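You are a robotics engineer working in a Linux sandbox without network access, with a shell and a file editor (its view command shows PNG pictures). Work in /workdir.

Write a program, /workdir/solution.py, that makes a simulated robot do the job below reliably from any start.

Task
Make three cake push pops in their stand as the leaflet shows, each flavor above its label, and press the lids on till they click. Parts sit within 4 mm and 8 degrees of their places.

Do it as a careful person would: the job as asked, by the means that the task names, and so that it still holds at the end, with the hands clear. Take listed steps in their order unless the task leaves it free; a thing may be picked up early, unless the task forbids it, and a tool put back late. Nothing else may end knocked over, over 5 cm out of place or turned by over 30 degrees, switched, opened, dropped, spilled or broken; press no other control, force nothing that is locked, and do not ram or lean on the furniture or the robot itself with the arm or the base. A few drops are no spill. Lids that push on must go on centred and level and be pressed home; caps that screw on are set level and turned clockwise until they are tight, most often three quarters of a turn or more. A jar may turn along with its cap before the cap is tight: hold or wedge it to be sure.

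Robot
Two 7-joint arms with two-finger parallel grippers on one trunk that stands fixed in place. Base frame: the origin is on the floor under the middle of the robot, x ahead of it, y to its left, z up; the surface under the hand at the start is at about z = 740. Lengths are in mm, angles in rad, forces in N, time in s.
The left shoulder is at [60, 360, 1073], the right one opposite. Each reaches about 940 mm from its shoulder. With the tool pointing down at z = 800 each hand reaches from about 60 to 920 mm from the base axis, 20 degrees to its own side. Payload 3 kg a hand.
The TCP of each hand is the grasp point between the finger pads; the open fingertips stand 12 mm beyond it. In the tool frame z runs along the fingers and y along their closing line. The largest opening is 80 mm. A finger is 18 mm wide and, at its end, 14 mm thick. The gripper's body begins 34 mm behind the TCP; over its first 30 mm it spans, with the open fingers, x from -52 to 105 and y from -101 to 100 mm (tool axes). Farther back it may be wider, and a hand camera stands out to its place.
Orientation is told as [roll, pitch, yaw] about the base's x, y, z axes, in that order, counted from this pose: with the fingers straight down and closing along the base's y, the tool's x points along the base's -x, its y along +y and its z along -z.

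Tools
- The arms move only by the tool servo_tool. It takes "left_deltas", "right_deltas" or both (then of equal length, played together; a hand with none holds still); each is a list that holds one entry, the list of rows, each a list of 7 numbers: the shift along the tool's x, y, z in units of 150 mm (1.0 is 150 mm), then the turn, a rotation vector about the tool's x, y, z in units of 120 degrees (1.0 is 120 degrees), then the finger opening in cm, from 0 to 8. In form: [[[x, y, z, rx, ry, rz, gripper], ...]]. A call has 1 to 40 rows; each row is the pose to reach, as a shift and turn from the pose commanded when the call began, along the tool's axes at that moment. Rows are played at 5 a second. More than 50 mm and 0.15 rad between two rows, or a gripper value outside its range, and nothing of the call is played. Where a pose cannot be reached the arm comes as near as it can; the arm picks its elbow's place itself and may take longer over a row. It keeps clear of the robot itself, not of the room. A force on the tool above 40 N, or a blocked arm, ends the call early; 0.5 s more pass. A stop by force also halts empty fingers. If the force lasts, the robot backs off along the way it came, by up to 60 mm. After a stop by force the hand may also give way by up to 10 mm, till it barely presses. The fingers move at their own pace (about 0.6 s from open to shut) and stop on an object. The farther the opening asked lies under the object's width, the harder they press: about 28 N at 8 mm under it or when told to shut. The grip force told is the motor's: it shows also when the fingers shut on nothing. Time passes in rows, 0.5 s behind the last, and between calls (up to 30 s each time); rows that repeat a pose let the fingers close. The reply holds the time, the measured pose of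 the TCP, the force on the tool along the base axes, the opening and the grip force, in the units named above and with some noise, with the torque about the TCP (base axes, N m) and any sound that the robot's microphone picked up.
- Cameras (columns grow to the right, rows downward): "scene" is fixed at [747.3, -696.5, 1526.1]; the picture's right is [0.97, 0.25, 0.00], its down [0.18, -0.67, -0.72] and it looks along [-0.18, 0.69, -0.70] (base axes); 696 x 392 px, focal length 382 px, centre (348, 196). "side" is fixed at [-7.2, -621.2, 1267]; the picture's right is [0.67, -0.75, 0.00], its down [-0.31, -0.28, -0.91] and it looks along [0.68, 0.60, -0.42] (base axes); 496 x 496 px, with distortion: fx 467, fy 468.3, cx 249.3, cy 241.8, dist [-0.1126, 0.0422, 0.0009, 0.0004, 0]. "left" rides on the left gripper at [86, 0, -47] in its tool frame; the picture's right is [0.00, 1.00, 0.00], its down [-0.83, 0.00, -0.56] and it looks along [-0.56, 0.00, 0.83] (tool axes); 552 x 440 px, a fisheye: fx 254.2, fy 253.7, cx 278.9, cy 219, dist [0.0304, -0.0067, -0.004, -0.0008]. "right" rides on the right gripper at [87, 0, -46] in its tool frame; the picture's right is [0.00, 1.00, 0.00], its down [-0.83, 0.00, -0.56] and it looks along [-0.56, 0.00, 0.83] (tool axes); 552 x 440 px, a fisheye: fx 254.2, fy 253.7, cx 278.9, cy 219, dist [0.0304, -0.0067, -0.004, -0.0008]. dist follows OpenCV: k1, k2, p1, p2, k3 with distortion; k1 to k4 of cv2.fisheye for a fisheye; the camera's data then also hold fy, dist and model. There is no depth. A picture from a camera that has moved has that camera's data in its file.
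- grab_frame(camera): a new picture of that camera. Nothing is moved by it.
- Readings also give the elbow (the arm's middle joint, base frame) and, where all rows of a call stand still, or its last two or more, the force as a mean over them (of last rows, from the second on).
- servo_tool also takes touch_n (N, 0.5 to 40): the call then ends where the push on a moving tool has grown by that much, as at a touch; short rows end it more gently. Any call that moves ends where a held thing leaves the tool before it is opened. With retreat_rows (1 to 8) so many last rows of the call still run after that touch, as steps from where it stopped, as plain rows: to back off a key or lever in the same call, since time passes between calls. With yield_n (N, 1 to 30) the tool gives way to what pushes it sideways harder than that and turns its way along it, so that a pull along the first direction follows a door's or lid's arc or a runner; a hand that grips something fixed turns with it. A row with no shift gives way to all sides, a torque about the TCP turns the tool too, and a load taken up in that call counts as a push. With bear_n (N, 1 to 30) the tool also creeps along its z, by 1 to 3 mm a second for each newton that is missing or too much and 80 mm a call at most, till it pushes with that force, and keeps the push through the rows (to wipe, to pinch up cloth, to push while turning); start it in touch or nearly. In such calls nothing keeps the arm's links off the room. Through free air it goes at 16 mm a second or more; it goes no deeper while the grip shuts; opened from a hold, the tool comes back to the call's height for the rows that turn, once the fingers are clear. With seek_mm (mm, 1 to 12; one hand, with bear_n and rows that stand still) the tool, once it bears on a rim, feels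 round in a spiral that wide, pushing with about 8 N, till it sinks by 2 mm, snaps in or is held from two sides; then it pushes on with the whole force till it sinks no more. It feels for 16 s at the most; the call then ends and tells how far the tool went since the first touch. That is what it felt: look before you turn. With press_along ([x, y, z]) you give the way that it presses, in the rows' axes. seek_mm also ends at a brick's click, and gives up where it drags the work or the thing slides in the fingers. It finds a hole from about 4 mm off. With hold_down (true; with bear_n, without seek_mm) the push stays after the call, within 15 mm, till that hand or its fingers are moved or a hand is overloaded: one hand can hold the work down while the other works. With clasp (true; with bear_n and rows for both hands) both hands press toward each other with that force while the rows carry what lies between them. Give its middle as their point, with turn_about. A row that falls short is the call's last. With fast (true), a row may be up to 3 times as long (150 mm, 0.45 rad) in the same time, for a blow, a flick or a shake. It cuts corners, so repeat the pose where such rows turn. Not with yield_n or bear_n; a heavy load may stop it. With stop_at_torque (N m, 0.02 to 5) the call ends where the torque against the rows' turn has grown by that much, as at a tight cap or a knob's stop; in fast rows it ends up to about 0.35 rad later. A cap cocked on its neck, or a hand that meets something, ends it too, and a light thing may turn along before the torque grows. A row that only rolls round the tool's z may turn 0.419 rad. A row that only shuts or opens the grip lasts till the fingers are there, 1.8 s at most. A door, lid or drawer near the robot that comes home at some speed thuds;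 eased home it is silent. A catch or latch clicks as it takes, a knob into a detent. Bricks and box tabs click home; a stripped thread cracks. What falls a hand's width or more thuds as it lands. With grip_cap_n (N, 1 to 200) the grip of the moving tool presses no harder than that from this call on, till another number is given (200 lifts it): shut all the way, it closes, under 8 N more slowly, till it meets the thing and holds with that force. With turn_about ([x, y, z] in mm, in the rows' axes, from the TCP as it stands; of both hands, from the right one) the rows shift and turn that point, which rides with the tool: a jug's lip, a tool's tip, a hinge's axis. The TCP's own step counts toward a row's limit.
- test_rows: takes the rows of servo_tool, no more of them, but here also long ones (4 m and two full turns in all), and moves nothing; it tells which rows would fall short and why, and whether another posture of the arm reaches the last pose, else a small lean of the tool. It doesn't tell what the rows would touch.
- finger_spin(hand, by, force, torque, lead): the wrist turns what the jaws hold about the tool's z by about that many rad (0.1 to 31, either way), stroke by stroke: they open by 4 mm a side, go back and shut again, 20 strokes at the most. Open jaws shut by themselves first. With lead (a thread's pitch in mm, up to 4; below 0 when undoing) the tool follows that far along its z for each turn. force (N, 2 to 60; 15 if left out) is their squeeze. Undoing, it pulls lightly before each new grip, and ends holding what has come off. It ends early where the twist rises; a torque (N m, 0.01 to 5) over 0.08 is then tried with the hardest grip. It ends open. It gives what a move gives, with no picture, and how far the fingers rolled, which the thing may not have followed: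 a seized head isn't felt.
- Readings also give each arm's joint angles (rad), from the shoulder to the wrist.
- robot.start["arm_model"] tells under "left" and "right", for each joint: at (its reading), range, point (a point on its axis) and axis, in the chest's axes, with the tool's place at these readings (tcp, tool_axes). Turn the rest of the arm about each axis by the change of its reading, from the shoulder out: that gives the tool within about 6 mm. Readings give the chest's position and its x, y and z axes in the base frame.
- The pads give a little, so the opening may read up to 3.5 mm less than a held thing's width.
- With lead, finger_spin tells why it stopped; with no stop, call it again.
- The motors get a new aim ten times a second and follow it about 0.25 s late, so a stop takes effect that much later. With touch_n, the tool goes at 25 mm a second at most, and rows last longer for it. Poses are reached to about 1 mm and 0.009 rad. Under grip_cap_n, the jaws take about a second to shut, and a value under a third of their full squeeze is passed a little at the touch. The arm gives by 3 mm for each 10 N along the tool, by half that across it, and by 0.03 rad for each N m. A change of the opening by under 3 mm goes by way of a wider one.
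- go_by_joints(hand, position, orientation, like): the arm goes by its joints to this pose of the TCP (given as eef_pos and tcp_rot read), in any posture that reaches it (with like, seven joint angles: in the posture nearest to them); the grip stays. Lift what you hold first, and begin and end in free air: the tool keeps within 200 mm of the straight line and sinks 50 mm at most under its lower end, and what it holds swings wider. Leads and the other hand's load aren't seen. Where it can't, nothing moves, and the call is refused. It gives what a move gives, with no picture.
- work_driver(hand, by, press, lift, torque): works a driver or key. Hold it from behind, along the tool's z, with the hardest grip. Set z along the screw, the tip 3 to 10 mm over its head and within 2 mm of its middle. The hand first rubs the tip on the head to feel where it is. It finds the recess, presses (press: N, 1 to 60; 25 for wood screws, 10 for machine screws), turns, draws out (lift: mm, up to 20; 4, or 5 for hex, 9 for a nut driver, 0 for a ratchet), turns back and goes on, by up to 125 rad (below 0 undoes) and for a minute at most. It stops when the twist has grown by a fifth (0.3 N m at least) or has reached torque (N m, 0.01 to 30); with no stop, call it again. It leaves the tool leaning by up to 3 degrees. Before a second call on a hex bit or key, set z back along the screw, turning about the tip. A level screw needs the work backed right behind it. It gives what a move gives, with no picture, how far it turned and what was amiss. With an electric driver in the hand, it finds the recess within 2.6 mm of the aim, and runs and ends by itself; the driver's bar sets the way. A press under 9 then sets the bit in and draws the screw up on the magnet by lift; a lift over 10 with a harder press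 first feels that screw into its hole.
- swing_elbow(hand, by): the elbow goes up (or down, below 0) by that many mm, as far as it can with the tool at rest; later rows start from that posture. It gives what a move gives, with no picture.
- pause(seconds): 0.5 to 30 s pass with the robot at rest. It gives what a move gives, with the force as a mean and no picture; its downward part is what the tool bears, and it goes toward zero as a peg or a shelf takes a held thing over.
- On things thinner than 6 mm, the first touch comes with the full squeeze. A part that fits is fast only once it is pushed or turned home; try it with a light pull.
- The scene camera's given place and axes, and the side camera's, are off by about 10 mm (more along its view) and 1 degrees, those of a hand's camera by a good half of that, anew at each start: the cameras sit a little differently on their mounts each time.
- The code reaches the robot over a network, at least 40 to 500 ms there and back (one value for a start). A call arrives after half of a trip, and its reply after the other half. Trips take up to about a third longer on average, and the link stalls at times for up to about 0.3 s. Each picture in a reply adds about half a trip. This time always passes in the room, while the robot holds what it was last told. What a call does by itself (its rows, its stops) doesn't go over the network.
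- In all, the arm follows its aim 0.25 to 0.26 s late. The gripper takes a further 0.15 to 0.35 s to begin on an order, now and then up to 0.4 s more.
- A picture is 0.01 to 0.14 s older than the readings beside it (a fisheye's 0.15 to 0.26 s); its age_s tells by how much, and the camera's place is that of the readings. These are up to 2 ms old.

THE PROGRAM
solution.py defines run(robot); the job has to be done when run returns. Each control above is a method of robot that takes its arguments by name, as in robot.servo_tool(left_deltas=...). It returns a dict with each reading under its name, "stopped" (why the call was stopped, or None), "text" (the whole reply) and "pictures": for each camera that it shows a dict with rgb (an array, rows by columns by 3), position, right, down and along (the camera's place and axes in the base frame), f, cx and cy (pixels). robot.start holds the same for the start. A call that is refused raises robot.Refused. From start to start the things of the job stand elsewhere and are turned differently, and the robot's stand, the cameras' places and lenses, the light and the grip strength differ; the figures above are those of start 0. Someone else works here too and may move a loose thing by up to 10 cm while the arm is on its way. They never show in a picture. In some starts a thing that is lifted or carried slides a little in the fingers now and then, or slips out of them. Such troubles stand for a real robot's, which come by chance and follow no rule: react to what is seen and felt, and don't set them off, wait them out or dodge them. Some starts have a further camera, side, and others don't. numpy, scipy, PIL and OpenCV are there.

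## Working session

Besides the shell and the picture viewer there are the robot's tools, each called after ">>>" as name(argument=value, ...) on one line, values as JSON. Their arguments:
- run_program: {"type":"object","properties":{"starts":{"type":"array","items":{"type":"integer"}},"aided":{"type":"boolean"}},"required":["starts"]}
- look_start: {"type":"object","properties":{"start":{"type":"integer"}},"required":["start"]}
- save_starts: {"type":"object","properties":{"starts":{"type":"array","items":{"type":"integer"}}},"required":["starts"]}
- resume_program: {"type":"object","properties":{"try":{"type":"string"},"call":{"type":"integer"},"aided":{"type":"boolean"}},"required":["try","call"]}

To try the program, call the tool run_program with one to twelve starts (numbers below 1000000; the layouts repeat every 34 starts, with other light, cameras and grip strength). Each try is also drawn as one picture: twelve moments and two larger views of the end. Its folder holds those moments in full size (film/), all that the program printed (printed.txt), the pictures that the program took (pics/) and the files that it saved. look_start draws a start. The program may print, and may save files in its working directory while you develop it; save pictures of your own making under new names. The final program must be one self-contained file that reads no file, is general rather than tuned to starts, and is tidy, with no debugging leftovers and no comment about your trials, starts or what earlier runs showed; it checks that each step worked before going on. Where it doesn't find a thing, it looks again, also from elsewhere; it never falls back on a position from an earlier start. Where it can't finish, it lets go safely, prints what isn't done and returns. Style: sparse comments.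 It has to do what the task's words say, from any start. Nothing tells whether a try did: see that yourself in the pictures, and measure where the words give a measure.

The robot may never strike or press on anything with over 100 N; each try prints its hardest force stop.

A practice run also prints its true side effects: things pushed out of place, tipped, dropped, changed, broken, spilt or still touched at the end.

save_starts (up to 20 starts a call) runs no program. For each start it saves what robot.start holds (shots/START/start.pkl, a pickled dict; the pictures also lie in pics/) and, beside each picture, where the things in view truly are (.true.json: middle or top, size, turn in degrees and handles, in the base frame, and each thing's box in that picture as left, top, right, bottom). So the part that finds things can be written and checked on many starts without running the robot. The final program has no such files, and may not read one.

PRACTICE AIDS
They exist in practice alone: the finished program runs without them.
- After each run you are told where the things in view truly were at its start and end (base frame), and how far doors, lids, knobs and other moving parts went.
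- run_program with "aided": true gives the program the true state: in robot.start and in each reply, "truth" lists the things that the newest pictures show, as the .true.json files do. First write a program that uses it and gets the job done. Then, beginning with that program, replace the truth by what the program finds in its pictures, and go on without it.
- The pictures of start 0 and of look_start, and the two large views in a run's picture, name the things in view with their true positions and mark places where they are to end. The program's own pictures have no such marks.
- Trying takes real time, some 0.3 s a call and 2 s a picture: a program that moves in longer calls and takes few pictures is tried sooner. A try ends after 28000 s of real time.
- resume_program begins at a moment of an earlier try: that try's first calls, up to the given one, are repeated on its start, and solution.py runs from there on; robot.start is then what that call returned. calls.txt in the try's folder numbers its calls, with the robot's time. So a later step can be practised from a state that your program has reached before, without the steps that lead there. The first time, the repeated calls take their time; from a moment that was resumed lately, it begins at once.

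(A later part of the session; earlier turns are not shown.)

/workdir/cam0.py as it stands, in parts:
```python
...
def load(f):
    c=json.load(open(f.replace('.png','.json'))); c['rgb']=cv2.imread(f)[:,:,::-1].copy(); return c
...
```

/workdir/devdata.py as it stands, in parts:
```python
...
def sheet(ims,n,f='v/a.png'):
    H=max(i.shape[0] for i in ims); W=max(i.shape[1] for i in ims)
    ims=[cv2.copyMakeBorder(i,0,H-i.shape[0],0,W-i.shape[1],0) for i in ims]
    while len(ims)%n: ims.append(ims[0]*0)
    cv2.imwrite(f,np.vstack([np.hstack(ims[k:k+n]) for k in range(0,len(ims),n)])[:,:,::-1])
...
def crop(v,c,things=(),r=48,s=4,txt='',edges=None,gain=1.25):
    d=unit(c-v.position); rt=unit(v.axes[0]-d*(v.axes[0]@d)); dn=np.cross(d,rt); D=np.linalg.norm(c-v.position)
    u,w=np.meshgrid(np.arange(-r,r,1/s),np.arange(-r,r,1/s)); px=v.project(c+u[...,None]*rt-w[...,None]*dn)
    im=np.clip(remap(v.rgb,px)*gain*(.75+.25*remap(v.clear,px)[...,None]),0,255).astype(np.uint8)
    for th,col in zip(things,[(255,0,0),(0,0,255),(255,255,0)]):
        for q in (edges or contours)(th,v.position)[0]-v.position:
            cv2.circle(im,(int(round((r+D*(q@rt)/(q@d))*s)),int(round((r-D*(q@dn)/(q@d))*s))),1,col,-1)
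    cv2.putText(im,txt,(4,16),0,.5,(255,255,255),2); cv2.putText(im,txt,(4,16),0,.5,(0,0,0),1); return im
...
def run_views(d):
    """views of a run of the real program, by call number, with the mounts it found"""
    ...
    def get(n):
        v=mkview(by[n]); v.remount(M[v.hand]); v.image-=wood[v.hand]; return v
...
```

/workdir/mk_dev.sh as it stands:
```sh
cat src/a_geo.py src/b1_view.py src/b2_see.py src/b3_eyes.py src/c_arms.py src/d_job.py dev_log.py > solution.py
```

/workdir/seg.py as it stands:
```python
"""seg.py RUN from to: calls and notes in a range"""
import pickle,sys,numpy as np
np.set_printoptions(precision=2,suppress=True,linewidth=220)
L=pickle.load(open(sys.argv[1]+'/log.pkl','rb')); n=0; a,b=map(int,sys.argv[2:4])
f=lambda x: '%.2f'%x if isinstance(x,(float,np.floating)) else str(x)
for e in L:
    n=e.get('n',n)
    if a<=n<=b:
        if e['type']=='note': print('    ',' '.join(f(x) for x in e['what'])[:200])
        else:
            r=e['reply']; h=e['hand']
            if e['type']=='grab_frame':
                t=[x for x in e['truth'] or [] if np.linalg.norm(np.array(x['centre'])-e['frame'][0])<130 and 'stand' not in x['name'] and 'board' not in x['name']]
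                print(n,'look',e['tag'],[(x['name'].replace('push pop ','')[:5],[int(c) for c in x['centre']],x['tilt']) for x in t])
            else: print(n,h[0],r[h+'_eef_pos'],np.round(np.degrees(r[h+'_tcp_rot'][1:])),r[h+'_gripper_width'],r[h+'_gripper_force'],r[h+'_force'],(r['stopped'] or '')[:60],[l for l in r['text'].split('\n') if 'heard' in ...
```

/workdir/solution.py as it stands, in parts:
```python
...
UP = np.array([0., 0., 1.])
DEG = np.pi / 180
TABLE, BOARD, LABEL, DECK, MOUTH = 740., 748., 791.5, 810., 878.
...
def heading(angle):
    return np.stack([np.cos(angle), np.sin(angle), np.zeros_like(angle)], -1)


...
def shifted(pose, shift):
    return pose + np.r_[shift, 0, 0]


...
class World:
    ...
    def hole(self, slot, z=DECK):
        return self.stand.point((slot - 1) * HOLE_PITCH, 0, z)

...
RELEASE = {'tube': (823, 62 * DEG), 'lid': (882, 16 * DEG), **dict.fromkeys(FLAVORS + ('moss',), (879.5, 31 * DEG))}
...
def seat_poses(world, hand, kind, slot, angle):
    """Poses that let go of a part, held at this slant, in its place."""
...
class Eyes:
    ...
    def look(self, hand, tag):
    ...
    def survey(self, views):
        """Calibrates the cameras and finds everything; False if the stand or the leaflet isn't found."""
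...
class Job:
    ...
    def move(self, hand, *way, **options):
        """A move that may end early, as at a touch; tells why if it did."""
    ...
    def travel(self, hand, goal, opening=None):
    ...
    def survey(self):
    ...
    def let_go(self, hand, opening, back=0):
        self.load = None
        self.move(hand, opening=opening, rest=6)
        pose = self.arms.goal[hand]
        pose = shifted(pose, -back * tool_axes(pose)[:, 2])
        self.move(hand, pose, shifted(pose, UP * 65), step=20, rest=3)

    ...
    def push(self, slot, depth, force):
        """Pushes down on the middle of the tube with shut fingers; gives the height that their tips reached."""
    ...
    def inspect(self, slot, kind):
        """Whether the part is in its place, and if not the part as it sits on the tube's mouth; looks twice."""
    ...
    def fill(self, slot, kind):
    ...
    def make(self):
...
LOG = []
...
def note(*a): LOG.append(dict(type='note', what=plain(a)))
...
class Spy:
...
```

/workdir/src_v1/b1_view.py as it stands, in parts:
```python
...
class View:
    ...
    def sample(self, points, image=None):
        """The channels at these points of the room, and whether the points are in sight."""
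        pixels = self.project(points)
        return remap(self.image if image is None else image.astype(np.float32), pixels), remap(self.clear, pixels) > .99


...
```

```bash
cd /workdir && export OMP_NUM_THREADS=1 && python3 seg.py runs/017_start30 28 68 | cut -c1-260
```

```text
28 l [691.1, 454.0, 877.5] [30.  9.] 61.0 0.1 [-0.4, 0.5, -0.5]  
29 look pick [('tube', [644, 447, 773], 90)]
     again tube [644.76 446.6  772.7 ] [644.85 446.35 772.7 ] [0.99 0.15 0.  ] 0.49 0.54
30 l [691.7, 453.6, 818.4] [30.  9.] 61.0 0.0 [0.9, -0.2, -0.6]  
31 look pick [('tube', [658, 362, 773], 90), ('tube', [644, 447, 773], 90)]
     again tube [644.85 446.35 772.7 ] [644.85 446.35 772.7 ] [0.99 0.15 0.  ] 0.51 0.53
32 l [691.7, 452.9, 773.8] [30.  9.] 61.0 0.1 [-0.2, -0.2, 0.9]  
33 l [691.7, 452.9, 773.8] [30.  9.] 49.4 12.8 [-1.1, -0.7, 0.9]  
34 l [690.9, 454.4, 834.3] [30.  9.] 49.4 12.5 [-0.1, 0.0, -0.2]  
35 l [521.9, 166.9, 961.1] [ -0. -82.] 49.4 12.7 [0.1, -0.1, -0.1]  
36 l [652.7, 113.5, 960.9] [-60. -82.] 49.4 12.2 [-0.8, -0.6, 0.7]  
37 l [653.0, 113.4, 935.4] [-60. -82.] 49.4 12.7 [-0.1, 1.6, -0.4]  
38 look align [('tube', [654, 112, 887], 1)]
     held tube [40.45  0.   24.54] [-0.87  0.   -0.5 ] [39.74  1.88 22.04] [-0.89 -0.01 -0.46] 0.39
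     target [653. 112. 810.] [653.87 112.98 810.  ] 0.67
     error [-0.94 -4.   -6.02] 0.04
39 l [651.3, 113.6, 930.6] [-63. -83.] 49.4 12.3 [0.0, -0.8, -0.2]  
40 look align [('tube', [652, 111, 882], 3)]
     held tube [39.74  1.88 22.04] [-0.89 -0.01 -0.46] [39.76  1.6  20.87] [-0.9  -0.01 -0.44] 0.40
     target [653. 112. 810.] [653.43 113.81 810.  ] 0.68
     error [-0.05 -1.24 -1.72] 0.02
41 l [650.8, 114.5, 928.3] [-64. -83.] 49.4 12.8 [0.7, -0.1, 0.6]  
42 l [650.5, 114.5, 922.5] [-64. -83.] 49.4 12.5 [-0.2, 0.2, 0.5] stopped in row 4 (left hand): the force on the tool changed  
     short tube 55.28
43 l [651.6, 114.8, 927.9] [-64. -83.] 49.4 13.0 [0.4, -0.1, -0.2]  
44 look align [('tube', [653, 111, 879], 4)]
     held tube [39.76  1.6  20.87] [-0.9  -0.01 -0.44] [39.63  1.46 21.27] [-0.9  -0.01 -0.44] 0.40
     target [653. 112. 810.] [653.41 113.33 810.  ] 0.63
     error [-0.35 -0.2   1.05] -0.00
45 l [652.0, 115.0, 922.3] [-64. -83.] 49.5 12.6 [-0.7, 0.3, -0.3] stopped in row 4 (left hand): the force on the tool changed  
     short tube 54.62
46 l [650.9, 114.3, 927.5] [-64. -83.] 49.5 12.4 [-0.5, 0.2, 0.6]  
47 look align [('tube', [652, 111, 879], 4)]
     held tube [39.63  1.46 21.27] [-0.9  -0.01 -0.44] [39.21  1.42 21.05] [-0.9  -0.   -0.44] 0.40
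     target [653. 112. 810.] [653.68 113.26 810.  ] 0.67
     error [ 1.13 -1.13  0.97] -0.00
48 l [651.8, 113.0, 928.9] [-64. -83.] 49.5 12.1 [-0.9, 0.4, 0.0]  
49 look align [('tube', [652, 109, 881], 4)]
     held tube [39.21  1.42 21.05] [-0.9  -0.   -0.44] [39.21  1.42 21.05] [-0.9  -0.   -0.44] 0.40
     target [653. 112. 810.] [653.74 113.3  810.  ] 0.66
     error [ 0.2   0.2  -0.43] -0.00
50 l [650.8, 113.1, 922.1] [-64. -83.] 49.5 13.2 [-0.3, -0.8, 0.0] stopped in row 4 (left hand): the force on the tool changed  
     short tube 54.93
51 l [652.8, 114.5, 928.7] [-64. -83.] 49.5 13.4 [0.6, -0.4, 0.1]  
52 look align [('tube', [653, 111, 881], 4)]
     held tube [39.21  1.42 21.05] [-0.9  -0.   -0.44] [39.12  0.84 21.11] [-0.9   0.   -0.44] 0.40
     target [653. 112. 810.] [653.22 113.28 810.  ] 0.63
     error [-0.82  2.02 -0.28] -0.00
53 l [652.6, 116.9, 928.8] [-64. -83.] 49.5 13.0 [-0.3, -0.7, 0.3]  
54 look align [('tube', [653, 113, 880], 4)]
     held tube [39.12  0.84 21.11] [-0.9   0.   -0.44] [39.35  1.11 21.34] [-0.9   0.   -0.44] 0.41
     target [653. 112. 810.] [653.46 113.58 810.  ] 0.63
     error [-0.56  0.09 -0.07] -0.00
55 l [652.4, 116.3, 922.2] [-64. -83.] 49.5 13.7 [0.7, 0.4, -0.8] stopped in row 4 (left hand): the force on the tool changed  
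     short tube 54.94
56 l [651.4, 115.9, 928.4] [-64. -81.] 49.5 13.2 [0.1, -0.2, -0.7]  
57 look align [('tube', [652, 112, 880], 4)]
     held tube [39.35  1.11 21.34] [-0.9   0.   -0.44] [39.13  1.33 20.99] [-0.9   0.   -0.44] 0.40
     target [653. 112. 810.] [653.67 113.27 810.  ] 0.64
     error [ 3.   -0.39 -0.02] -0.01
58 l [654.0, 116.1, 928.4] [-64. -81.] 49.5 13.0 [0.6, -0.7, -0.6]  
59 look align [('tube', [654, 112, 880], 4)]
     held tube [39.13  1.33 20.99] [-0.9   0.   -0.44] [39.25  0.69 20.77] [-0.9   0.   -0.44] 0.40
     target [653. 112. 810.] [653.48 113.03 810.  ] 0.65
     error [ 0.84 -0.99 -0.02] -0.01
60 l [654.6, 114.9, 928.2] [-64. -81.] 49.5 13.6 [-0.6, 0.5, -0.1]  
61 l [655.0, 115.1, 922.2] [-64. -81.] 49.5 13.6 [-0.3, 0.7, -0.9] stopped in row 4 (left hand): the force on the tool changed  
     short tube 54.73
62 l [654.8, 114.8, 928.4] [-64. -83.] 49.5 13.2 [-0.6, 0.7, -0.6]  
63 look align [('tube', [655, 111, 880], 4)]
     held tube [39.25  0.69 20.77] [-0.9   0.   -0.44] [39.02  0.95 20.76] [-0.9   0.   -0.44] 0.39
     target [653. 112. 810.] [653.51 113.04 810.  ] 0.65
     error [-3.75 -0.28 -0.23] -0.01
64 l [651.0, 114.5, 928.3] [-64. -83.] 49.5 13.3 [-0.2, 0.1, -0.3]  
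65 look align [('tube', [651, 111, 880], 4)]
     held tube [39.02  0.95 20.76] [-0.9   0.   -0.44] [39.47  1.22 21.11] [-0.9   0.   -0.44] 0.40
     target [653. 112. 810.] [653.7  113.28 810.  ] 0.67
     error [0.   0.26 0.43] -0.00
66 l [651.1, 113.6, 922.1] [-64. -83.] 49.5 13.3 [0.6, 0.4, -0.6] stopped in row 4 (left hand): the force on the tool changed  
     short tube 54.61
67 l [651.6, 114.0, 927.9] [-64. -83.] 49.5 13.4 [0.3, -0.3, 0.3]  
     regrasp
68 l [532.8, 432.8, 960.9] [26.  0.] 49.5 13.6 [-0.4, 0.2, 0.3]  
```

```bash
cd /workdir && export OMP_NUM_THREADS=1 && cat > t_lid.py <<'EOF'
import pickle,glob,numpy as np
rows=[]
for d in sorted(glob.glob('runs/01[0-9]_*')):
    try: L=pickle.load(open(d+'/log.pkl','rb'))
    except Exception: continue
    n=0; ev=[]
    for i,e in enumerate(L):
        if e['type']=='note':
            w=e['what']
            if w[0]=='short' and w[1]=='lid': ev=[('short',round(float(w[2]),1),'snap' in last['reply']['text'],last['reply'][last['hand']+'_eef_pos'][2],last['reply'][last['hand']+'_force'][2])]; ev.append(('rel','snap' in L[i+1].get('reply',{}).get('text','')))
            if w[0]=='pushed':
                print(d[5:],n,'tips %.1f'%w[1],'pushsnap' if 'snap' in last['reply']['text'] else '',ev); ev=[]
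        else: n=e['n']; last=e
L=pickle.load(open('runs/017_start3/log.pkl','rb'))
for e in L:
    if e.get('n')==300: print([t for t in e['truth'] if 'lid' in t['name']])
    if e.get('n') in (239,243): print(e['reply']['text'][:900])
EOF
python3 t_lid.py | cut -c1-900
```

```text
012_start1 262 tips 893.9  [('short', 0.4, True, 885.1, 0.9), ('rel', False)]
012_start1 311 tips 894.2  [('short', 2.6, True, 886.1, 2.7), ('rel', False)]
012_start1 341 tips 894.0  [('short', -0.0, True, 887.4, 2.6), ('rel', False)]
013_start11 216 tips 894.1 pushsnap [('short', 1.4, False, 888.7, -0.9), ('rel', False)]
013_start11 240 tips 894.0  [('short', 0.7, True, 884.3, 2.9), ('rel', False)]
013_start11 266 tips 894.1  [('short', 1.1, True, 886.1, 2.1), ('rel', False)]
013_start12 283 tips 893.9  [('short', 2.1, True, 886.0, 2.9), ('rel', False)]
013_start12 307 tips 894.1 pushsnap [('short', -0.0, False, 887.0, 1.6), ('rel', False)]
013_start12 335 tips 894.1  [('short', 2.2, True, 886.2, 4.3), ('rel', False)]
013_start14 224 tips 894.1  [('short', 0.8, True, 885.7, 1.6), ('rel', False)]
013_start14 249 tips 894.0 pushsnap [('short', 0.8, False, 886.7, 1.6), ('rel', False)]
013_start14 275 tips 894.0  [('short', 0.2, True, 886.3, 3.3), ('rel', False)]
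013_start15 263 tips 894.1  [('short', 0.7, False, 887.3, 2.1), ('rel', True)]
013_start15 289 tips 894.1  [('short', -1.6, True, 885.8, 1.4), ('rel', False)]
013_start15 316 tips 894.8  [('short', 1.4, True, 888.3, 3.2), ('rel', False)]
013_start21 244 tips 893.9 pushsnap [('short', 0.7, False, 887.3, 1.4), ('rel', False)]
013_start21 272 tips 893.9  [('short', 0.7, True, 885.6, -0.2), ('rel', False)]
013_start21 297 tips 893.9  [('short', 0.5, True, 887.4, 1.9), ('rel', False)]
013_start26 296 tips 894.0 pushsnap [('short', 3.6, False, 888.0, 2.6), ('rel', False)]
013_start26 322 tips 893.9 pushsnap [('short', 4.4, False, 888.3, 2.3), ('rel', False)]
013_start26 347 tips 930.2  [('short', 0.3, False, 887.2, 0.5), ('rel', False)]
013_start26 353 tips 939.9  []
013_start26 359 tips 944.7  []
013_start6 227 tips 894.0 pushsnap [('short', 0.6, False, 887.3, 2.4), ('rel', False)]
013_start6 249 tips 894.0  [('short', 0.2, False, 887.4, 2.1), ('rel', True)]
013_start6 293 tips 894.0  [('short', 1.6, True, 886.3, 0.8), ('rel', False)]
013_start9 225 tips 894.0 pushsnap [('short', 2.7, False, 886.4, 2.7), ('rel', False)]
013_start9 250 tips 893.9  [('short', 3.0, True, 887.0, 0.7), ('rel', False)]
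013_start9 322 tips 894.1  [('short', 1.8, True, 891.4, 0.2), ('rel', False)]
015_start25 212 tips 894.2 pushsnap [('short', 1.8, False, 887.0, 0.2), ('rel', False)]
015_start25 253 tips 894.0 pushsnap [('short', 1.2, False, 886.9, 1.5), ('rel', False)]
015_start25 279 tips 894.3  [('short', 0.7, True, 886.0, -0.2), ('rel', False)]
015_start27 206 tips 894.0  [('short', 2.5, False, 886.1, 2.0), ('rel', True)]
015_start27 231 tips 894.2 pushsnap [('short', 0.9, False, 887.3, 2.4), ('rel', False)]
015_start27 257 tips 894.3  [('short', 0.4, True, 885.5, -1.4), ('rel', False)]
017_start1 253 tips 893.9  [('short', -1.8, True, 887.6, 1.4), ('rel', False)]
017_start1 277 tips 894.0 pushsnap [('short', 0.9, False, 887.7, 2.0), ('rel', False)]
017_start1 298 tips 894.0 pushsnap [('short', 2.1, False, 890.8, 4.1), ('rel', False)]
017_start2 247 tips 894.0  [('short', -0.7, True, 887.2, 0.8), ('rel', False)]
017_start2 269 tips 894.1  [('short', 0.4, False, 886.7, 2.2), ('rel', True)]
017_start2 290 tips 894.1  [('short', -2.6, True, 885.7, 2.2), ('rel', False)]
017_start22 221 tips 893.8 pushsnap [('short', 1.0, False, 886.5, 2.3), ('rel', False)]
017_start22 243 tips 894.1 pushsnap [('short', 0.2, False, 888.2, 2.7), ('rel', False)]
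017_start22 269 tips 894.2 pushsnap [('short', 0.5, False, 887.9, 2.4), ('rel', False)]
017_start27 224 tips 894.0 pushsnap [('short', -0.7, False, 886.9, 1.4), ('rel', False)]
017_start27 247 tips 894.0  [('short', 0.8, False, 886.9, 1.7), ('rel', True)]
017_start27 271 tips 894.3  [('short', -1.1, True, 886.0, 0.5), ('rel', False)]
017_start29 216 tips 894.8 pushsnap [('short', 0.7, False, 889.6, -1.1), ('rel', False)]
017_start29 260 tips 894.2 pushsnap [('short', 0.7, False, 889.1, 1.3), ('rel', False)]
017_start29 309 tips 894.2 pushsnap [('short', 2.1, False, 887.2, -1.3), ('rel', False)]
017_start3 243 tips 895.2  [('short', 0.7, False, 887.1, 1.6), ('rel', True)]
017_start3 285 tips 894.0  [('short', 1.0, True, 885.0, 2.7), ('rel', False)]
017_start30 256 tips 893.9  [('short', -1.7, True, 887.1, 2.7), ('rel', False)]
017_start30 280 tips 893.9  [('short', -0.1, True, 886.3, 0.5), ('rel', False)]
017_start30 324 tips 894.3  [('short', 2.4, True, 886.6, -0.6), ('rel', False)]
017_start31 215 tips 894.0  [('short', 1.9, False, 887.2, 1.6), ('rel', True)]
017_start31 252 tips 894.0  [('short', 1.4, True, 888.3, 2.9), ('rel', False)]
017_start31 296 tips 894.0 pushsnap [('short', 1.8, False, 890.2, 2.8), ('rel', False)]
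017_start33 218 tips 893.9  [('short', 1.3, True, 886.6, 2.5), ('rel', False)]
017_start33 245 tips 893.8  [('short', 1.3, True, 886.4, 3.4), ('rel', False)]
017_start33 271 tips 893.9 pushsnap [('short', 1.2, False, 889.3, 0.3), ('rel', False)]
017_start59 213 tips 894.1 pushsnap [('short', 0.4, False, 886.9, 0.5), ('rel', False)]
017_start59 240 tips 894.2 pushsnap [('short', 0.9, False, 886.5, 1.9), ('rel', False)]
017_start59 263 tips 894.5 pushsnap [('short', 0.2, False, 887.3, 2.6), ('rel', False)]
time: 679.7
left_eef_pos: [380.0, 480.4, 1081.1]
left_tcp_rot: [-0.005, -0.002, 0.345]
left_force: [-0.1, 0.4, 0.0]
left_mean force: [-0.07, -0.01, 0.02]
left_torque: [-0.01, -0.04, 0.0]
left_gripper_width: 52.5
left_gripper_force: 0.2
left_joint angles: [-0.485, -0.668, 0.112, 2.663, 0.08, 1.143, -0.084]
left_elbow: [-54.1, 290.6, 1372.4]
right_eef_pos: [679.3, -24.0, 887.1]
right_tcp_rot: [0.0, 0.009, -0.569]
right_force: [-0.3, -0.6, -0.3]
right_mean force: [-0.04, -0.03, 0.3]
right_torque: [0.0, -0.02, -0.02]
right_gripper_width: 69.4
right_gripper_force: 0.1
right_joint angles: [0.368, 0.693, 0.157, 1.545, -0.115, 0.918, 1.129]
right_elbow: [302.2, -255.7, 1263.3]
right joints allow a turn about the tool's z of: [1.396, -5.236]
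chest position: [0.1, -0.0, 1073.0]
chest axes: [[1.0, 0.0, 0.0], [0.0, 1.0, 0.0], [0.0, 0.0, 1.0]]
heard: snap
time: 688.6
left_eef_pos: [380.0, 480.4, 1081.1]
left_tcp_rot: [-0.005, -0.002, 0.345]
left_force: [0.5, -0.1, 0.3]
left_torque: [0.02, 0.0, -0.01]
left_gripper_width: 52.5
left_gripper_force: 0.0
left_joint angles: [-0.485, -0.668, 0.112, 2.663, 0.08, 1.143, -0.084]
left_elbow: [-54.1, 290.6, 1372.4]
right_eef_pos: [682.9, -29.4, 907.2]
right_tcp_rot: [-0.002, 0.003, -0.522]
right_force: [-0.2, -0.1, 1.8]
right_torque: [0.02, 0.03, 0.01]
right_gripper_width: 0.0
right_gripper_force: 14.8
right_joint angles: [0.361, 0.663, 0.155, 1.539, -0.115, 0.951, 1.073]
right_elbow: [298.1, -258.3, 1271.4]
right joints allow a turn about the tool's z of: [1.396, -5.061]
chest position: [0.1, -0.0, 1073.0]
chest axes: [[1.0, 0.0, 0.0], [0.0, 1.0, 0.0], [0.0, 0.0, 1.0]]
stopped in row 12 (right hand): the force on the tool changed by as much as was asked; the commanded pose now lies on the row's line,
[{'name': 'push pop lid', 'centre': [679.0, -24.0, 883.0], 'size': [58.0, 58.0, 24.0], 'yaw': -118.0, 'tilt': 0, 'foot_top_z': [871.0, 895.0]}, {'name': 'push pop lid', 'centre': [673.0, 59.0, 882.0], 'size': [58.0, 58.0, 24.0], 'yaw': -38.0, 'tilt': 0, 'foot_top_z': [870.0, 894.0]}, {'name': 'push pop lid', 'centre': [661.0, -93.0, 765.0], 'size': [58.0, 58.0, 24.0], 'yaw': 137.0, 'tilt': 121, 'foot_top_z': [728.0, 803.0]}]
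```

```bash
cd /workdir && ls runs/014_start25 && tail -5 runs/014_start25/calls.txt | cut -c1-300; grep -n -i "snap" runs/014_start25/calls.txt runs/014_start25/printed.txt | cut -c1-400
```

```text
calls.txt
film
film.png
log.pkl
pics
printed.txt
solution.py
291 873.9 s grab_frame
292 876.9 s servo_tool
293 877.9 s servo_tool
294 882.9 s go_by_joints
295 884.7 s servo_tool
```

```bash
cd /workdir && cat > dev_exp.py <<'EOF'


RNG = np.random.default_rng()
def exp_make(self):
    world = self.world
    self.survey()
    order = [0, 1, 2]
    for kind in ('tube', 'lid'):
        for slot in order:
            if kind == 'lid':
                self.exp = RNG.uniform(.5, 2.5) * heading(RNG.uniform(0, 7))
                RELEASE['lid'] = (RNG.uniform(881, 883), 16 * DEG)
                note('exp', self.exp, RELEASE['lid'][0])
            self.fill(slot, kind)
Job.make = exp_make
old_line_up = Job.line_up
Job.line_up = lambda self, hand, slot, offset: old_line_up(self, hand, slot, offset + (self.exp if self.load.kind == 'lid' else 0))
def truth(self, slot):
    self.eyes.look(self.active, 'exp')
    return [(t['name'][9:], t['centre'][2], t['tilt']) for t in LOG[-1]['truth'] if np.linalg.norm((np.array(t['centre']) - self.world.hole(slot))[:2]) < 20 and 'stand' not in t['name']]
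def exp_press(self, slot, clicks):
    out = [np.round(np.linalg.norm(self.exp), 1), round(RELEASE['lid'][0], 1), self.arms.clicks - clicks, truth(self, slot)]
    if self.arms.clicks == clicks and not self.inspect(slot, 'lid')[0]:
        print('not seated', out); return True
    for force in (10, 20, 30):
        tips = self.push(slot, MOUTH + 3, force)
        out += [round(tips, 1), self.arms.clicks - clicks]
        if tips < 894.6 and self.arms.clicks > clicks: break
    if force > 10:
        out += [truth(self, slot)]
        hand = self.active
        pose = np.r_[self.world.hole(slot, 886.5), 0, self.arms.goal[hand][4]]
        poses, cost = seat_poses(self.world, hand, 'lid', slot, 0.)
        pose = poses[cost.argmin()]
        self.travel(hand, shifted(pose, UP * 50), 71)
        pose = shifted(self.arms.goal[hand], -UP * 50)
        self.move(hand, pose, step=10)
        self.move(hand, opening=0, rest=11, grip_cap_n=14)
        self.move(hand, shifted(pose, UP * 15), step=5, rest=4)
        out += ['pulled', truth(self, slot)]
        self.move(hand, pose, step=5, touch_n=5)
        self.let_go(hand, 71)
        out += [truth(self, slot), self.arms.clicks - clicks]
        print(out)
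    note('result', out)
    return True
Job.press = exp_press
def run(robot):
    try:
        job = Job(Spy(robot)); job.make()
    except Exception: print(traceback.format_exc()[-500:])
    finally: pickle.dump(LOG, open('log.pkl', 'wb'))
EOF
sh mk_dev.sh && cat dev_exp.py >> solution.py && python3 -c "import ast;ast.parse(open('solution.py').read())"
```

```text
(no output)
```

>>> run_program(starts=[25,3,22,27,59,93], aided=true)

```text
start 25: the program ran to its end; ended at 449 s after 147 calls; force stops 0; side effects: none; picture: runs/018_start25/film.png
truly, at the start (base frame, mm): push pop stand middle [701.0, 147.0, 775.0], turned -109.0 degrees; push pop tube middle [577.0, 367.0, 773.0], turned -89.0 degrees; push pop tube middle [576.0, 449.0, 773.0], turned -89.0 degrees; push pop tube middle [575.0, 535.0, 773.0], turned -89.0 degrees; cocoa sponge round middle [563.0, 61.0, 752.0], turned 166.0 degrees; berry sponge round middle [587.0, -213.0, 760.0], turned -177.0 degrees; lemon sponge round middle [823.0, -116.0, 752.0], turned 2.0 degrees; moss sponge round middle [436.0, 107.0, 761.0], turned 109.0 degrees; moss sponge round middle [866.0, -184.0, 761.0], turned -133.0 degrees; moss sponge round middle [743.0, -127.0, 769.0], turned 9.0 degrees; push pop lid middle [617.0, -309.0, 752.0], turned -71.0 degrees; push pop lid middle [537.0, 152.0, 752.0], turned 110.0 degrees; push pop lid middle [521.0, -137.0, 752.0], turned 173.0 degrees; marble sponge board middle [668.0, -130.0, 744.0], turned -90.0 degrees; marble tube board middle [582.0, 451.0, 748.0], turned -89.0 degrees
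truly, at the end (base frame, mm): push pop stand middle [701.0, 147.0, 775.0], turned -109.0 degrees; push pop tube middle [700.0, 146.0, 814.0], turned 127.0 degrees; push pop tube middle [672.0, 66.0, 814.0], turned 127.0 degrees; push pop tube middle [730.0, 227.0, 814.0], turned -174.0 degrees; cocoa sponge round middle [563.0, 61.0, 752.0], turned 166.0 degrees; berry sponge round middle [587.0, -213.0, 760.0], turned -177.0 degrees; lemon sponge round middle [823.0, -116.0, 752.0], turned 2.0 degrees; moss sponge round middle [436.0, 107.0, 761.0], turned 109.0 degrees; moss sponge round middle [866.0, -184.0, 761.0], turned -133.0 degrees; moss sponge round middle [743.0, -127.0, 769.0], turned 9.0 degrees; push pop lid middle [672.0, 66.0, 882.0], turned -49.0 degrees; push pop lid middle [700.0, 146.0, 882.0], turned 68.0 degrees; push pop lid middle [730.0, 227.0, 882.0], turned -171.0 degrees; marble sponge board middle [668.0, -130.0, 744.0], turned -90.0 degrees; push pop leaflet middle [912.0, 178.0, 873.0], turned -92.0 degrees; marble tube board middle [582.0, 451.0, 748.0], turned -89.0 degrees

start 3: the program ran to its end; ended at 540 s after 188 calls; force stops 0; side effects: none; picture: runs/018_start3/film.png
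truly, at the start (base frame, mm): push pop stand middle [673.0, 60.0, 775.0], turned -85.0 degrees; push pop tube middle [591.0, 272.0, 773.0], turned -96.0 degrees; push pop tube middle [599.0, 353.0, 773.0], turned -96.0 degrees; push pop tube middle [608.0, 439.0, 773.0], turned -96.0 degrees; cocoa sponge round middle [531.0, -41.0, 752.0], turned -81.0 degrees; berry sponge round middle [465.0, -197.0, 752.0], turned -133.0 degrees; lemon sponge round middle [457.0, -117.0, 752.0], turned 26.0 degrees; moss sponge round middle [722.0, -452.0, 761.0], turned -87.0 degrees; moss sponge round middle [712.0, -119.0, 769.0], turned -155.0 degrees; moss sponge round middle [780.0, 6.0, 761.0], turned 114.0 degrees; push pop lid middle [746.0, -230.0, 760.0], turned -90.0 degrees; push pop lid middle [849.0, -229.0, 752.0], turned -73.0 degrees; push pop lid middle [675.0, -311.0, 760.0], turned -19.0 degrees; marble tube board middle [605.0, 355.0, 748.0], turned -96.0 degrees; marble sponge board middle [668.0, -230.0, 744.0], turned -90.0 degrees
truly, at the end (base frame, mm): push pop stand middle [673.0, 60.0, 775.0], turned -85.0 degrees; push pop tube middle [680.0, -25.0, 814.0], turned -16.0 degrees; push pop tube middle [667.0, 145.0, 814.0], turned -169.0 degrees; push pop tube middle [673.0, 61.0, 814.0], turned 143.0 degrees; cocoa sponge round middle [531.0, -41.0, 752.0], turned -81.0 degrees; berry sponge round middle [465.0, -197.0, 752.0], turned -133.0 degrees; lemon sponge round middle [457.0, -117.0, 752.0], turned 26.0 degrees; moss sponge round middle [722.0, -452.0, 761.0], turned -87.0 degrees; moss sponge round middle [712.0, -119.0, 769.0], turned -155.0 degrees; moss sponge round middle [780.0, 6.0, 761.0], turned 114.0 degrees; push pop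 lid middle [667.0, 145.0, 883.0], turned -138.0 degrees; push pop lid middle [680.0, -25.0, 882.0], turned -127.0 degrees; push pop lid middle [673.0, 61.0, 882.0], turned -67.0 degrees; push pop leaflet middle [928.0, 68.0, 873.0], turned -90.0 degrees; marble sponge board middle [668.0, -230.0, 744.0], turned -90.0 degrees; marble tube board middle [605.0, 355.0, 748.0], turned -96.0 degrees
[np.float64(1.4), 881.7, 1, [('tube', 814.0, 0), ('lid', 883.0, 0)], np.float64(895.6), 1, np.float64(895.6), 1, np.float64(895.4), 1, [('tube', 814.0, 0), ('lid', 883.0, 0)], 'pulled', [('tube', 829.0, 1), ('lid', 898.0, 1)], [('tube', 814.0, 0), ('lid', 883.0, 0)], 1]

start 22: the program ran to its end; ended at 421 s after 156 calls; force stops 0; side effects: none; picture: runs/018_start22/film.png
truly, at the start (base frame, mm): push pop stand middle [675.0, 151.0, 775.0], turned -169.0 degrees; push pop tube middle [563.0, 360.0, 773.0], turned -69.0 degrees; push pop tube middle [533.0, 436.0, 773.0], turned -69.0 degrees; push pop tube middle [502.0, 516.0, 773.0], turned -69.0 degrees; cocoa sponge round middle [517.0, -103.0, 752.0], turned -159.0 degrees; berry sponge round middle [646.0, -68.0, 760.0], turned -114.0 degrees; lemon sponge round middle [484.0, -209.0, 752.0], turned 37.0 degrees; moss sponge round middle [653.0, -304.0, 761.0], turned -101.0 degrees; moss sponge round middle [769.0, 46.0, 761.0], turned -70.0 degrees; moss sponge round middle [741.0, -200.0, 769.0], turned -30.0 degrees; push pop lid middle [632.0, -167.0, 760.0], turned -153.0 degrees; push pop lid middle [746.0, -52.0, 760.0], turned -90.0 degrees; push pop lid middle [854.0, -189.0, 752.0], turned -67.0 degrees; marble tube board middle [538.0, 440.0, 748.0], turned -69.0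 degrees; marble sponge board middle [668.0, -130.0, 744.0], turned -90.0 degrees
truly, at the end (base frame, mm): push pop stand middle [675.0, 151.0, 775.0], turned -169.0 degrees; push pop tube middle [675.0, 152.0, 814.0], turned -155.0 degrees; push pop tube middle [592.0, 135.0, 814.0], turned -156.0 degrees; push pop tube middle [759.0, 168.0, 814.0], turned -176.0 degrees; cocoa sponge round middle [517.0, -103.0, 752.0], turned -159.0 degrees; berry sponge round middle [646.0, -68.0, 760.0], turned -114.0 degrees; lemon sponge round middle [484.0, -209.0, 752.0], turned 37.0 degrees; moss sponge round middle [653.0, -304.0, 761.0], turned -101.0 degrees; moss sponge round middle [769.0, 46.0, 761.0], turned -70.0 degrees; moss sponge round middle [741.0, -200.0, 769.0], turned -30.0 degrees; push pop lid middle [675.0, 152.0, 882.0], turned -150.0 degrees; push pop lid middle [759.0, 168.0, 882.0], turned -94.0 degrees; push pop lid middle [592.0, 135.0, 882.0], turned -70.0 degrees; marble sponge board middle [668.0, -130.0, 744.0], turned -90.0 degrees; push pop leaflet middle [926.0, 181.0, 873.0], turned -89.0 degrees; marble tube board middle [538.0, 440.0, 748.0], turned -69.0 degrees

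start 27: the program ran to its end; ended at 445 s after 152 calls; force stops 0; side effects: none; picture: runs/018_start27/film.png
truly, at the start (base frame, mm): push pop stand middle [530.0, 237.0, 775.0], turned -2.0 degrees; push pop tube middle [615.0, 386.0, 773.0], turned -69.0 degrees; push pop tube middle [586.0, 462.0, 773.0], turned -69.0 degrees; push pop tube middle [555.0, 543.0, 773.0], turned -69.0 degrees; cocoa sponge round middle [601.0, -326.0, 752.0], turned 106.0 degrees; berry sponge round middle [712.0, 177.0, 752.0], turned -139.0 degrees; lemon sponge round middle [736.0, -139.0, 760.0], turned -179.0 degrees; moss sponge round middle [436.0, -151.0, 761.0], turned 135.0 degrees; moss sponge round middle [505.0, -258.0, 761.0], turned 12.0 degrees; moss sponge round middle [648.0, -110.0, 769.0], turned -13.0 degrees; push pop lid middle [448.0, 25.0, 752.0], turned -69.0 degrees; push pop lid middle [631.0, 130.0, 752.0], turned -87.0 degrees; push pop lid middle [712.0, -333.0, 752.0], turned -54.0 degrees; marble tube board middle [591.0, 466.0, 748.0], turned -69.0 degrees; marble sponge board middle [675.0, -129.0, 744.0], turned -90.0 degrees
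truly, at the end (base frame, mm): push pop stand middle [530.0, 237.0, 775.0], turned -2.0 degrees; push pop tube middle [615.0, 233.0, 814.0], turned 137.0 degrees; push pop tube middle [529.0, 237.0, 814.0], turned 147.0 degrees; push pop tube middle [446.0, 241.0, 814.0], turned 164.0 degrees; cocoa sponge round middle [601.0, -326.0, 752.0], turned 106.0 degrees; berry sponge round middle [712.0, 177.0, 752.0], turned -139.0 degrees; lemon sponge round middle [736.0, -139.0, 760.0], turned -179.0 degrees; moss sponge round middle [436.0, -151.0, 761.0], turned 135.0 degrees; moss sponge round middle [505.0, -258.0, 761.0], turned 12.0 degrees; moss sponge round middle [648.0, -110.0, 769.0], turned -13.0 degrees; push pop lid middle [446.0, 241.0, 882.0], turned -42.0 degrees; push pop lid middle [615.0, 233.0, 882.0], turned -89.0 degrees; push pop lid middle [529.0, 237.0, 882.0], turned -79.0 degrees; marble tube board middle [591.0, 466.0, 748.0], turned -69.0 degrees; push pop leaflet middle [923.0, 58.0, 873.0], turned -92.0 degrees; marble sponge board middle [675.0, -129.0, 744.0], turned -90.0 degrees

start 59: the program ran to its end; ended at 398 s after 152 calls; force stops 0; side effects: none; picture: runs/018_start59/film.png
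truly, at the start (base frame, mm): push pop stand middle [701.0, 146.0, 775.0], turned -109.0 degrees; push pop tube middle [577.0, 366.0, 773.0], turned -89.0 degrees; push pop tube middle [576.0, 448.0, 773.0], turned -89.0 degrees; push pop tube middle [575.0, 535.0, 773.0], turned -89.0 degrees; cocoa sponge round middle [563.0, 61.0, 752.0], turned 166.0 degrees; berry sponge round middle [587.0, -213.0, 760.0], turned -177.0 degrees; lemon sponge round middle [823.0, -116.0, 752.0], turned 2.0 degrees; moss sponge round middle [436.0, 107.0, 761.0], turned 109.0 degrees; moss sponge round middle [866.0, -185.0, 761.0], turned -133.0 degrees; moss sponge round middle [743.0, -127.0, 769.0], turned 9.0 degrees; push pop lid middle [617.0, -310.0, 752.0], turned -71.0 degrees; push pop lid middle [537.0, 152.0, 752.0], turned 110.0 degrees; push pop lid middle [521.0, -137.0, 752.0], turned 173.0 degrees; marble sponge board middle [668.0, -130.0, 744.0], turned -90.0 degrees; marble tube board middle [582.0, 451.0, 748.0], turned -89.0 degrees; push pop leaflet middle [912.0, 177.0, 873.0], turned -92.0 degrees
truly, at the end (base frame, mm): push pop stand middle [701.0, 146.0, 775.0], turned -109.0 degrees; push pop tube middle [702.0, 146.0, 814.0], turned 127.0 degrees; push pop tube middle [673.0, 67.0, 814.0], turned 127.0 degrees; push pop tube middle [729.0, 227.0, 814.0], turned -175.0 degrees; cocoa sponge round middle [563.0, 61.0, 752.0], turned 166.0 degrees; berry sponge round middle [587.0, -213.0, 760.0], turned -177.0 degrees; lemon sponge round middle [823.0, -116.0, 752.0], turned 2.0 degrees; moss sponge round middle [436.0, 107.0, 761.0], turned 109.0 degrees; moss sponge round middle [866.0, -185.0, 761.0], turned -133.0 degrees; moss sponge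 round middle [743.0, -127.0, 769.0], turned 9.0 degrees; push pop lid middle [673.0, 67.0, 882.0], turned -51.0 degrees; push pop lid middle [702.0, 146.0, 882.0], turned 67.0 degrees; push pop lid middle [729.0, 227.0, 882.0], turned -169.0 degrees; marble sponge board middle [668.0, -130.0, 744.0], turned -90.0 degrees; push pop leaflet middle [912.0, 177.0, 873.0], turned -92.0 degrees; marble tube board middle [582.0, 451.0, 748.0], turned -89.0 degrees

start 93: the program ran to its end; ended at 521 s after 169 calls; force stops 0; side effects: none; picture: runs/018_start93/film.png
truly, at the start (base frame, mm): push pop stand middle [701.0, 147.0, 775.0], turned -109.0 degrees; push pop tube middle [577.0, 367.0, 773.0], turned -89.0 degrees; push pop tube middle [576.0, 449.0, 773.0], turned -89.0 degrees; push pop tube middle [575.0, 535.0, 773.0], turned -89.0 degrees; cocoa sponge round middle [563.0, 61.0, 752.0], turned 166.0 degrees; berry sponge round middle [587.0, -213.0, 760.0], turned -177.0 degrees; lemon sponge round middle [823.0, -116.0, 752.0], turned 2.0 degrees; moss sponge round middle [436.0, 107.0, 761.0], turned 109.0 degrees; moss sponge round middle [866.0, -184.0, 761.0], turned -133.0 degrees; moss sponge round middle [743.0, -127.0, 769.0], turned 9.0 degrees; push pop lid middle [617.0, -309.0, 752.0], turned -71.0 degrees; push pop lid middle [537.0, 152.0, 752.0], turned 110.0 degrees; push pop lid middle [521.0, -137.0, 752.0], turned 173.0 degrees; marble sponge board middle [668.0, -130.0, 744.0], turned -90.0 degrees; marble tube board middle [582.0, 451.0, 748.0], turned -89.0 degrees
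truly, at the end (base frame, mm): push pop stand middle [701.0, 147.0, 775.0], turned -109.0 degrees; push pop tube middle [700.0, 147.0, 814.0], turned 127.0 degrees; push pop tube middle [674.0, 66.0, 814.0], turned 127.0 degrees; push pop tube middle [728.0, 227.0, 814.0], turned -174.0 degrees; cocoa sponge round middle [563.0, 61.0, 752.0], turned 166.0 degrees; berry sponge round middle [587.0, -213.0, 760.0], turned -177.0 degrees; lemon sponge round middle [823.0, -116.0, 752.0], turned 2.0 degrees; moss sponge round middle [436.0, 107.0, 761.0], turned 109.0 degrees; moss sponge round middle [866.0, -184.0, 761.0], turned -133.0 degrees; moss sponge round middle [743.0, -127.0, 769.0], turned 9.0 degrees; push pop lid middle [674.0, 66.0, 882.0], turned -51.0 degrees; push pop lid middle [700.0, 147.0, 882.0], turned 69.0 degrees; push pop lid middle [728.0, 227.0, 883.0], turned -169.0 degrees; marble sponge board middle [668.0, -130.0, 744.0], turned -90.0 degrees; push pop leaflet middle [912.0, 178.0, 873.0], turned -92.0 degrees; marble tube board middle [582.0, 451.0, 748.0], turned -89.0 degrees
[np.float64(1.2), 881.4, 1, [('tube', 814.0, 0), ('lid', 883.0, 0)], np.float64(895.1), 1, np.float64(895.4), 1, np.float64(895.0), 1, [('tube', 814.0, 0), ('lid', 883.0, 0)], 'pulled', [('tube', 830.0, 0), ('lid', 899.0, 0)], [('tube', 814.0, 0), ('lid', 883.0, 0)], 1]
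```

```bash
cd /workdir && export OMP_NUM_THREADS=1 && sh mk_dev.sh && cat > t_slips.py <<'EOF'
import pickle,glob,numpy as np
A=np.array; runs=0
for d in sorted(glob.glob('runs/0*_*')):
    try: L=pickle.load(open(d+'/log.pkl','rb'))
    except Exception: continue
    if not isinstance(L,list) or not L or not isinstance(L[0],dict) or 'type' not in L[0]: continue
    runs+=1; kind=None
    for i,e in enumerate(L):
        if e['type']=='note':
            if e['what'][0] in('plan','clear'): kind=e['what'][1]
            continue
        r=e.get('reply') or {}
        if 'left the tool' in (r.get('stopped') or ''):
            p=A(r[e['hand']+'_eef_pos'])
            before=[t for f in L[:i] for t in (f.get('truth') or []) if kind and kind in t['name'] and 'board' not in t['name']]
            new=None
            for f in L[i+1:]:
                c=[t for t in (f.get('truth') or []) if kind and kind in t['name'] and 'board' not in t['name'] and all(np.linalg.norm(A(t['centre'])-b['centre'])>2.5 for b in before)]
                if c: new=c[0]; break
            print(d[5:],kind,p.round(),'->',new and (new['centre'],new['tilt'],int(np.linalg.norm((A(new['centre'])-p)[:2]))))
print(runs,'runs')
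EOF
python3 t_slips.py; cat devdata.py
```

```text
010_start0 moss [670.  66. 931.] -> ([681.0, -4.0, 757.0], 129, 71)
010_start0 lid [592.   7. 962.] -> ([591.0, -1.0, 752.0], 0, 7)
011_start10 lemon [ 652. -192.  765.] -> ([652.0, -192.0, 812.0], 0, 0)
011_start16 moss [ 819.   28. 1000.] -> ([565.0, 344.0, 954.0], 0, 405)
011_start16 lid [576. -32. 919.] -> ([649.0, -167.0, 756.0], 10, 153)
011_start18 cocoa [483.  16. 765.] -> ([482.0, 16.0, 812.0], 0, 0)
011_start18 cocoa [506.  62. 930.] -> ([485.0, 19.0, 752.0], 0, 47)
011_start18 lid [527. 159. 957.] -> ([597.0, 58.0, 756.0], 10, 122)
011_start23 lid [ 753. -204.  783.] -> ([751.0, -198.0, 757.0], 11, 6)
011_start32 lemon [ 483. -309.  960.] -> ([432.0, -359.0, 752.0], 0, 71)
013_start14 lemon [604.  69. 929.] -> ([472.0, 236.0, 915.0], 0, 212)
013_start15 cocoa [524. 194. 826.] -> ([524.0, 195.0, 814.0], 0, 1)
013_start21 berry [ 778. -338.  825.] -> ([778.0, -338.0, 812.0], 0, 0)
013_start26 moss [811.  54. 831.] -> ([815.0, 51.0, 822.0], 0, 4)
013_start26 moss [532. 182. 791.] -> ([530.0, 183.0, 761.0], 0, 2)
013_start9 moss [ 696. -111.  930.] -> ([740.0, -239.0, 769.0], 0, 135)
015_start25 lid [566. 103. 863.] -> ([561.0, 111.0, 752.0], 0, 9)
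017_start27 berry [713. 178. 765.] -> ([713.0, 177.0, 813.0], 0, 0)
017_start3 lid [ 722. -156.  922.] -> ([743.0, -227.0, 760.0], 0, 74)
017_start3 lid [672.  56. 914.] -> ([661.0, -93.0, 765.0], 121, 149)
017_start31 lid [ 627. -392.  815.] -> ([626.0, -391.0, 812.0], 0, 1)
017_start31 lid [755. -48. 950.] -> ([746.0, -49.0, 757.0], 12, 9)
47 runs
import pickle,glob,os,sys,time
for f in ('src/a_geo.py','src/b1_view.py','src/b2_see.py','src/b3_eyes.py','devworld.py'):
    if os.path.exists(f): exec(compile(open(f).read(),f,'exec'))
np.set_printoptions(precision=2,suppress=True,linewidth=200)
def note(*a): pass
def mkview(e):
    p=dict(e['pic']); p['rgb']=cv2.imdecode(p['png'],1)
    fr=e['frame'] if 'frame' in e else (e['pose'][:3],Rotation.from_euler('xyz',e['pose'][3:]).as_matrix()*[-1,1,-1])
    v=View(p,e['hand'],fr,e['width']); v.truth=e['truth']; v.tag=e['tag']; v.n=e.get('n'); return v
def pics(d,tags=None):
    return [e for e in pickle.load(open(d+'/log.pkl','rb')) if 'pic' in e and (not tags or e['tag'] in tags)]
def survey_of(d):
    es=pics(d,['survey'])[:12]; return [mkview(e) for e in es],merged_truth(es)
def sheet(ims,n,f='v/a.png'):
    H=max(i.shape[0] for i in ims); W=max(i.shape[1] for i in ims)
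    ims=[cv2.copyMakeBorder(i,0,H-i.shape[0],0,W-i.shape[1],0) for i in ims]
    while len(ims)%n: ims.append(ims[0]*0)
    cv2.imwrite(f,np.vstack([np.hstack(ims[k:k+n]) for k in range(0,len(ims),n)])[:,:,::-1])
SURV=sorted(glob.glob('runs/008_*'))+[f'runs/011_start{s}' for s in (16,18,19,23,26,32)]
def calibrated(d,tags=('survey',)):
    """views of a run with cached calibration and white balance"""
    M=pickle.load(open('v/mounts.pkl','rb')); es=pics(d); S=[mkview(e) for e in es[:12]]
    if d not in M: M[d]=calibrate(S); pickle.dump(M,open('v/mounts.pkl','wb'))
    for v in S: v.remount(M[d][v.hand])
    wood=wood_colors(S); V=[mkview(e) for e in es if e['tag'] in tags]
    for v in V: v.remount(M[d][v.hand]); v.image-=wood[v.hand]
    return V,merged_truth(es[:12])
def crop(v,c,things=(),r=48,s=4,txt='',edges=None,gain=1.25):
    d=unit(c-v.position); rt=unit(v.axes[0]-d*(v.axes[0]@d)); dn=np.cross(d,rt); D=np.linalg.norm(c-v.position)
    u,w=np.meshgrid(np.arange(-r,r,1/s),np.arange(-r,r,1/s)); px=v.project(c+u[...,None]*rt-w[...,None]*dn)
    im=np.clip(remap(v.rgb,px)*gain*(.75+.25*remap(v.clear,px)[...,None]),0,255).astype(np.uint8)
    for th,col in zip(things,[(255,0,0),(0,0,255),(255,255,0)]):
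        for q in (edges or contours)(th,v.position)[0]-v.position:
            cv2.circle(im,(int(round((r+D*(q@rt)/(q@d))*s)),int(round((r-D*(q@dn)/(q@d))*s))),1,col,-1)
    cv2.putText(im,txt,(4,16),0,.5,(255,255,255),2); cv2.putText(im,txt,(4,16),0,.5,(0,0,0),1); return im
def nearest_truth(v,kind=None,c=None):
    ps=[(p,t) for p,t in ((part_from_truth(t),t) for t in v.truth) if p and (not kind or p.kind==kind)]
    return min(ps,key=lambda p:np.linalg.norm(p[0].centre-(v.frame[0] if c is None else c)),default=(None,None))
FULL=['runs/010_start0','runs/010_start2']+sorted(glob.glob('runs/011_*'))
def world_of(d):
    L=pickle.load(open(d+'/log.pkl','rb')); s=[e['what'] for e in L if e['type']=='note' and e['what'][0]=='survey'][0]
    F=lambda f: Fixture(*f['centre'][:2],f['angle']); w=World(); w.stand,w.leaflet=F(s[1]),F(s[2]); w.boards=[(F(b),h) for b,h in s[3]]
    w.loose=[Part(p['kind'],p['centre'],p['axis']) for p in s[4]]; return w
def run_views(d):
    """views of a run of the real program, by call number, with the mounts it found"""
    L=pickle.load(open(d+'/log.pkl','rb')); m=[e['what'][1] for e in L if e['type']=='note' and e['what'][0]=='calibrated'][0]
    M=dict(zip(HANDS,m.reshape(2,6))); es=[e for e in L if 'pic' in e]; S=[mkview(e) for e in es[:12]]
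    for v in S: v.remount(M[v.hand])
    wood=wood_colors(S); by={e['n']:e for e in es}
    def get(n):
        v=mkview(by[n]); v.remount(M[v.hand]); v.image-=wood[v.hand]; return v
    return get,L
```

```bash
cd /workdir && export OMP_NUM_THREADS=1 && cat > t_x.py <<'EOF'
exec(open('devdata.py').read())
get,L=run_views('runs/017_start3')
c=np.array([661,-93,765.]); vs=[get(e['n']) for e in L if 'pic' in e and e['n']>290]
vs=sorted([v for v in vs if v.sample(c[None])[1][0]],key=lambda v:np.linalg.norm(v.position-c))[:12]
sheet([crop(v,c,r=55,s=3,txt='%d %s'%(v.n,(v.position-c).round())) for v in vs],4)
EOF
python3 t_x.py; cat devworld.py
```

```text
def part_from_truth(t):
    n=t['name']; kind='tube' if n=='push pop tube' else 'lid' if 'lid' in n else n.split()[0] if 'round' in n else None
    if not kind: return None
    c=np.array(t['centre'],float); a=UP
    if kind=='tube' and t['tilt']>45: a=heading(np.array((t['yaw']+90)*DEG))
    if kind=='moss': c=c-9*a
    return Part(kind,c,a)
def world_from_truth(T,w=None):
    w=w or World(); boards=[]; w.loose=[]
    for t in T:
        p=part_from_truth(t)
        if p: w.loose.append(p)
        elif t['name']=='push pop stand': w.stand=Fixture(*t['centre'][:2],t['yaw']*DEG)
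        elif 'board' in t['name']: boards.append((Fixture(*t['centre'][:2],t['yaw']*DEG),t['size']))
    P=grid(np.arange(390,760,15),np.arange(-450,600,15),[TABLE]); ok=np.ones(len(P),bool)
    for f,sz in boards:
        u,v,_=f.local(P); ok&=corner(abs(u)-sz[0]/2,abs(v)-sz[1]/2)>42
    w.bare=P[ok]
    return w
def leaflet_from_truth(t):
    a=t['yaw']*DEG; f=Fixture(*t['centre'][:2],a); o=f.point(0,96,0); return Fixture(o[0],o[1],a)
def merged_truth(log):
    out={}
    for e in log:
        for t in e['truth']: out[(t['name'],tuple(t['centre']))]=t
    return list(out.values())
```

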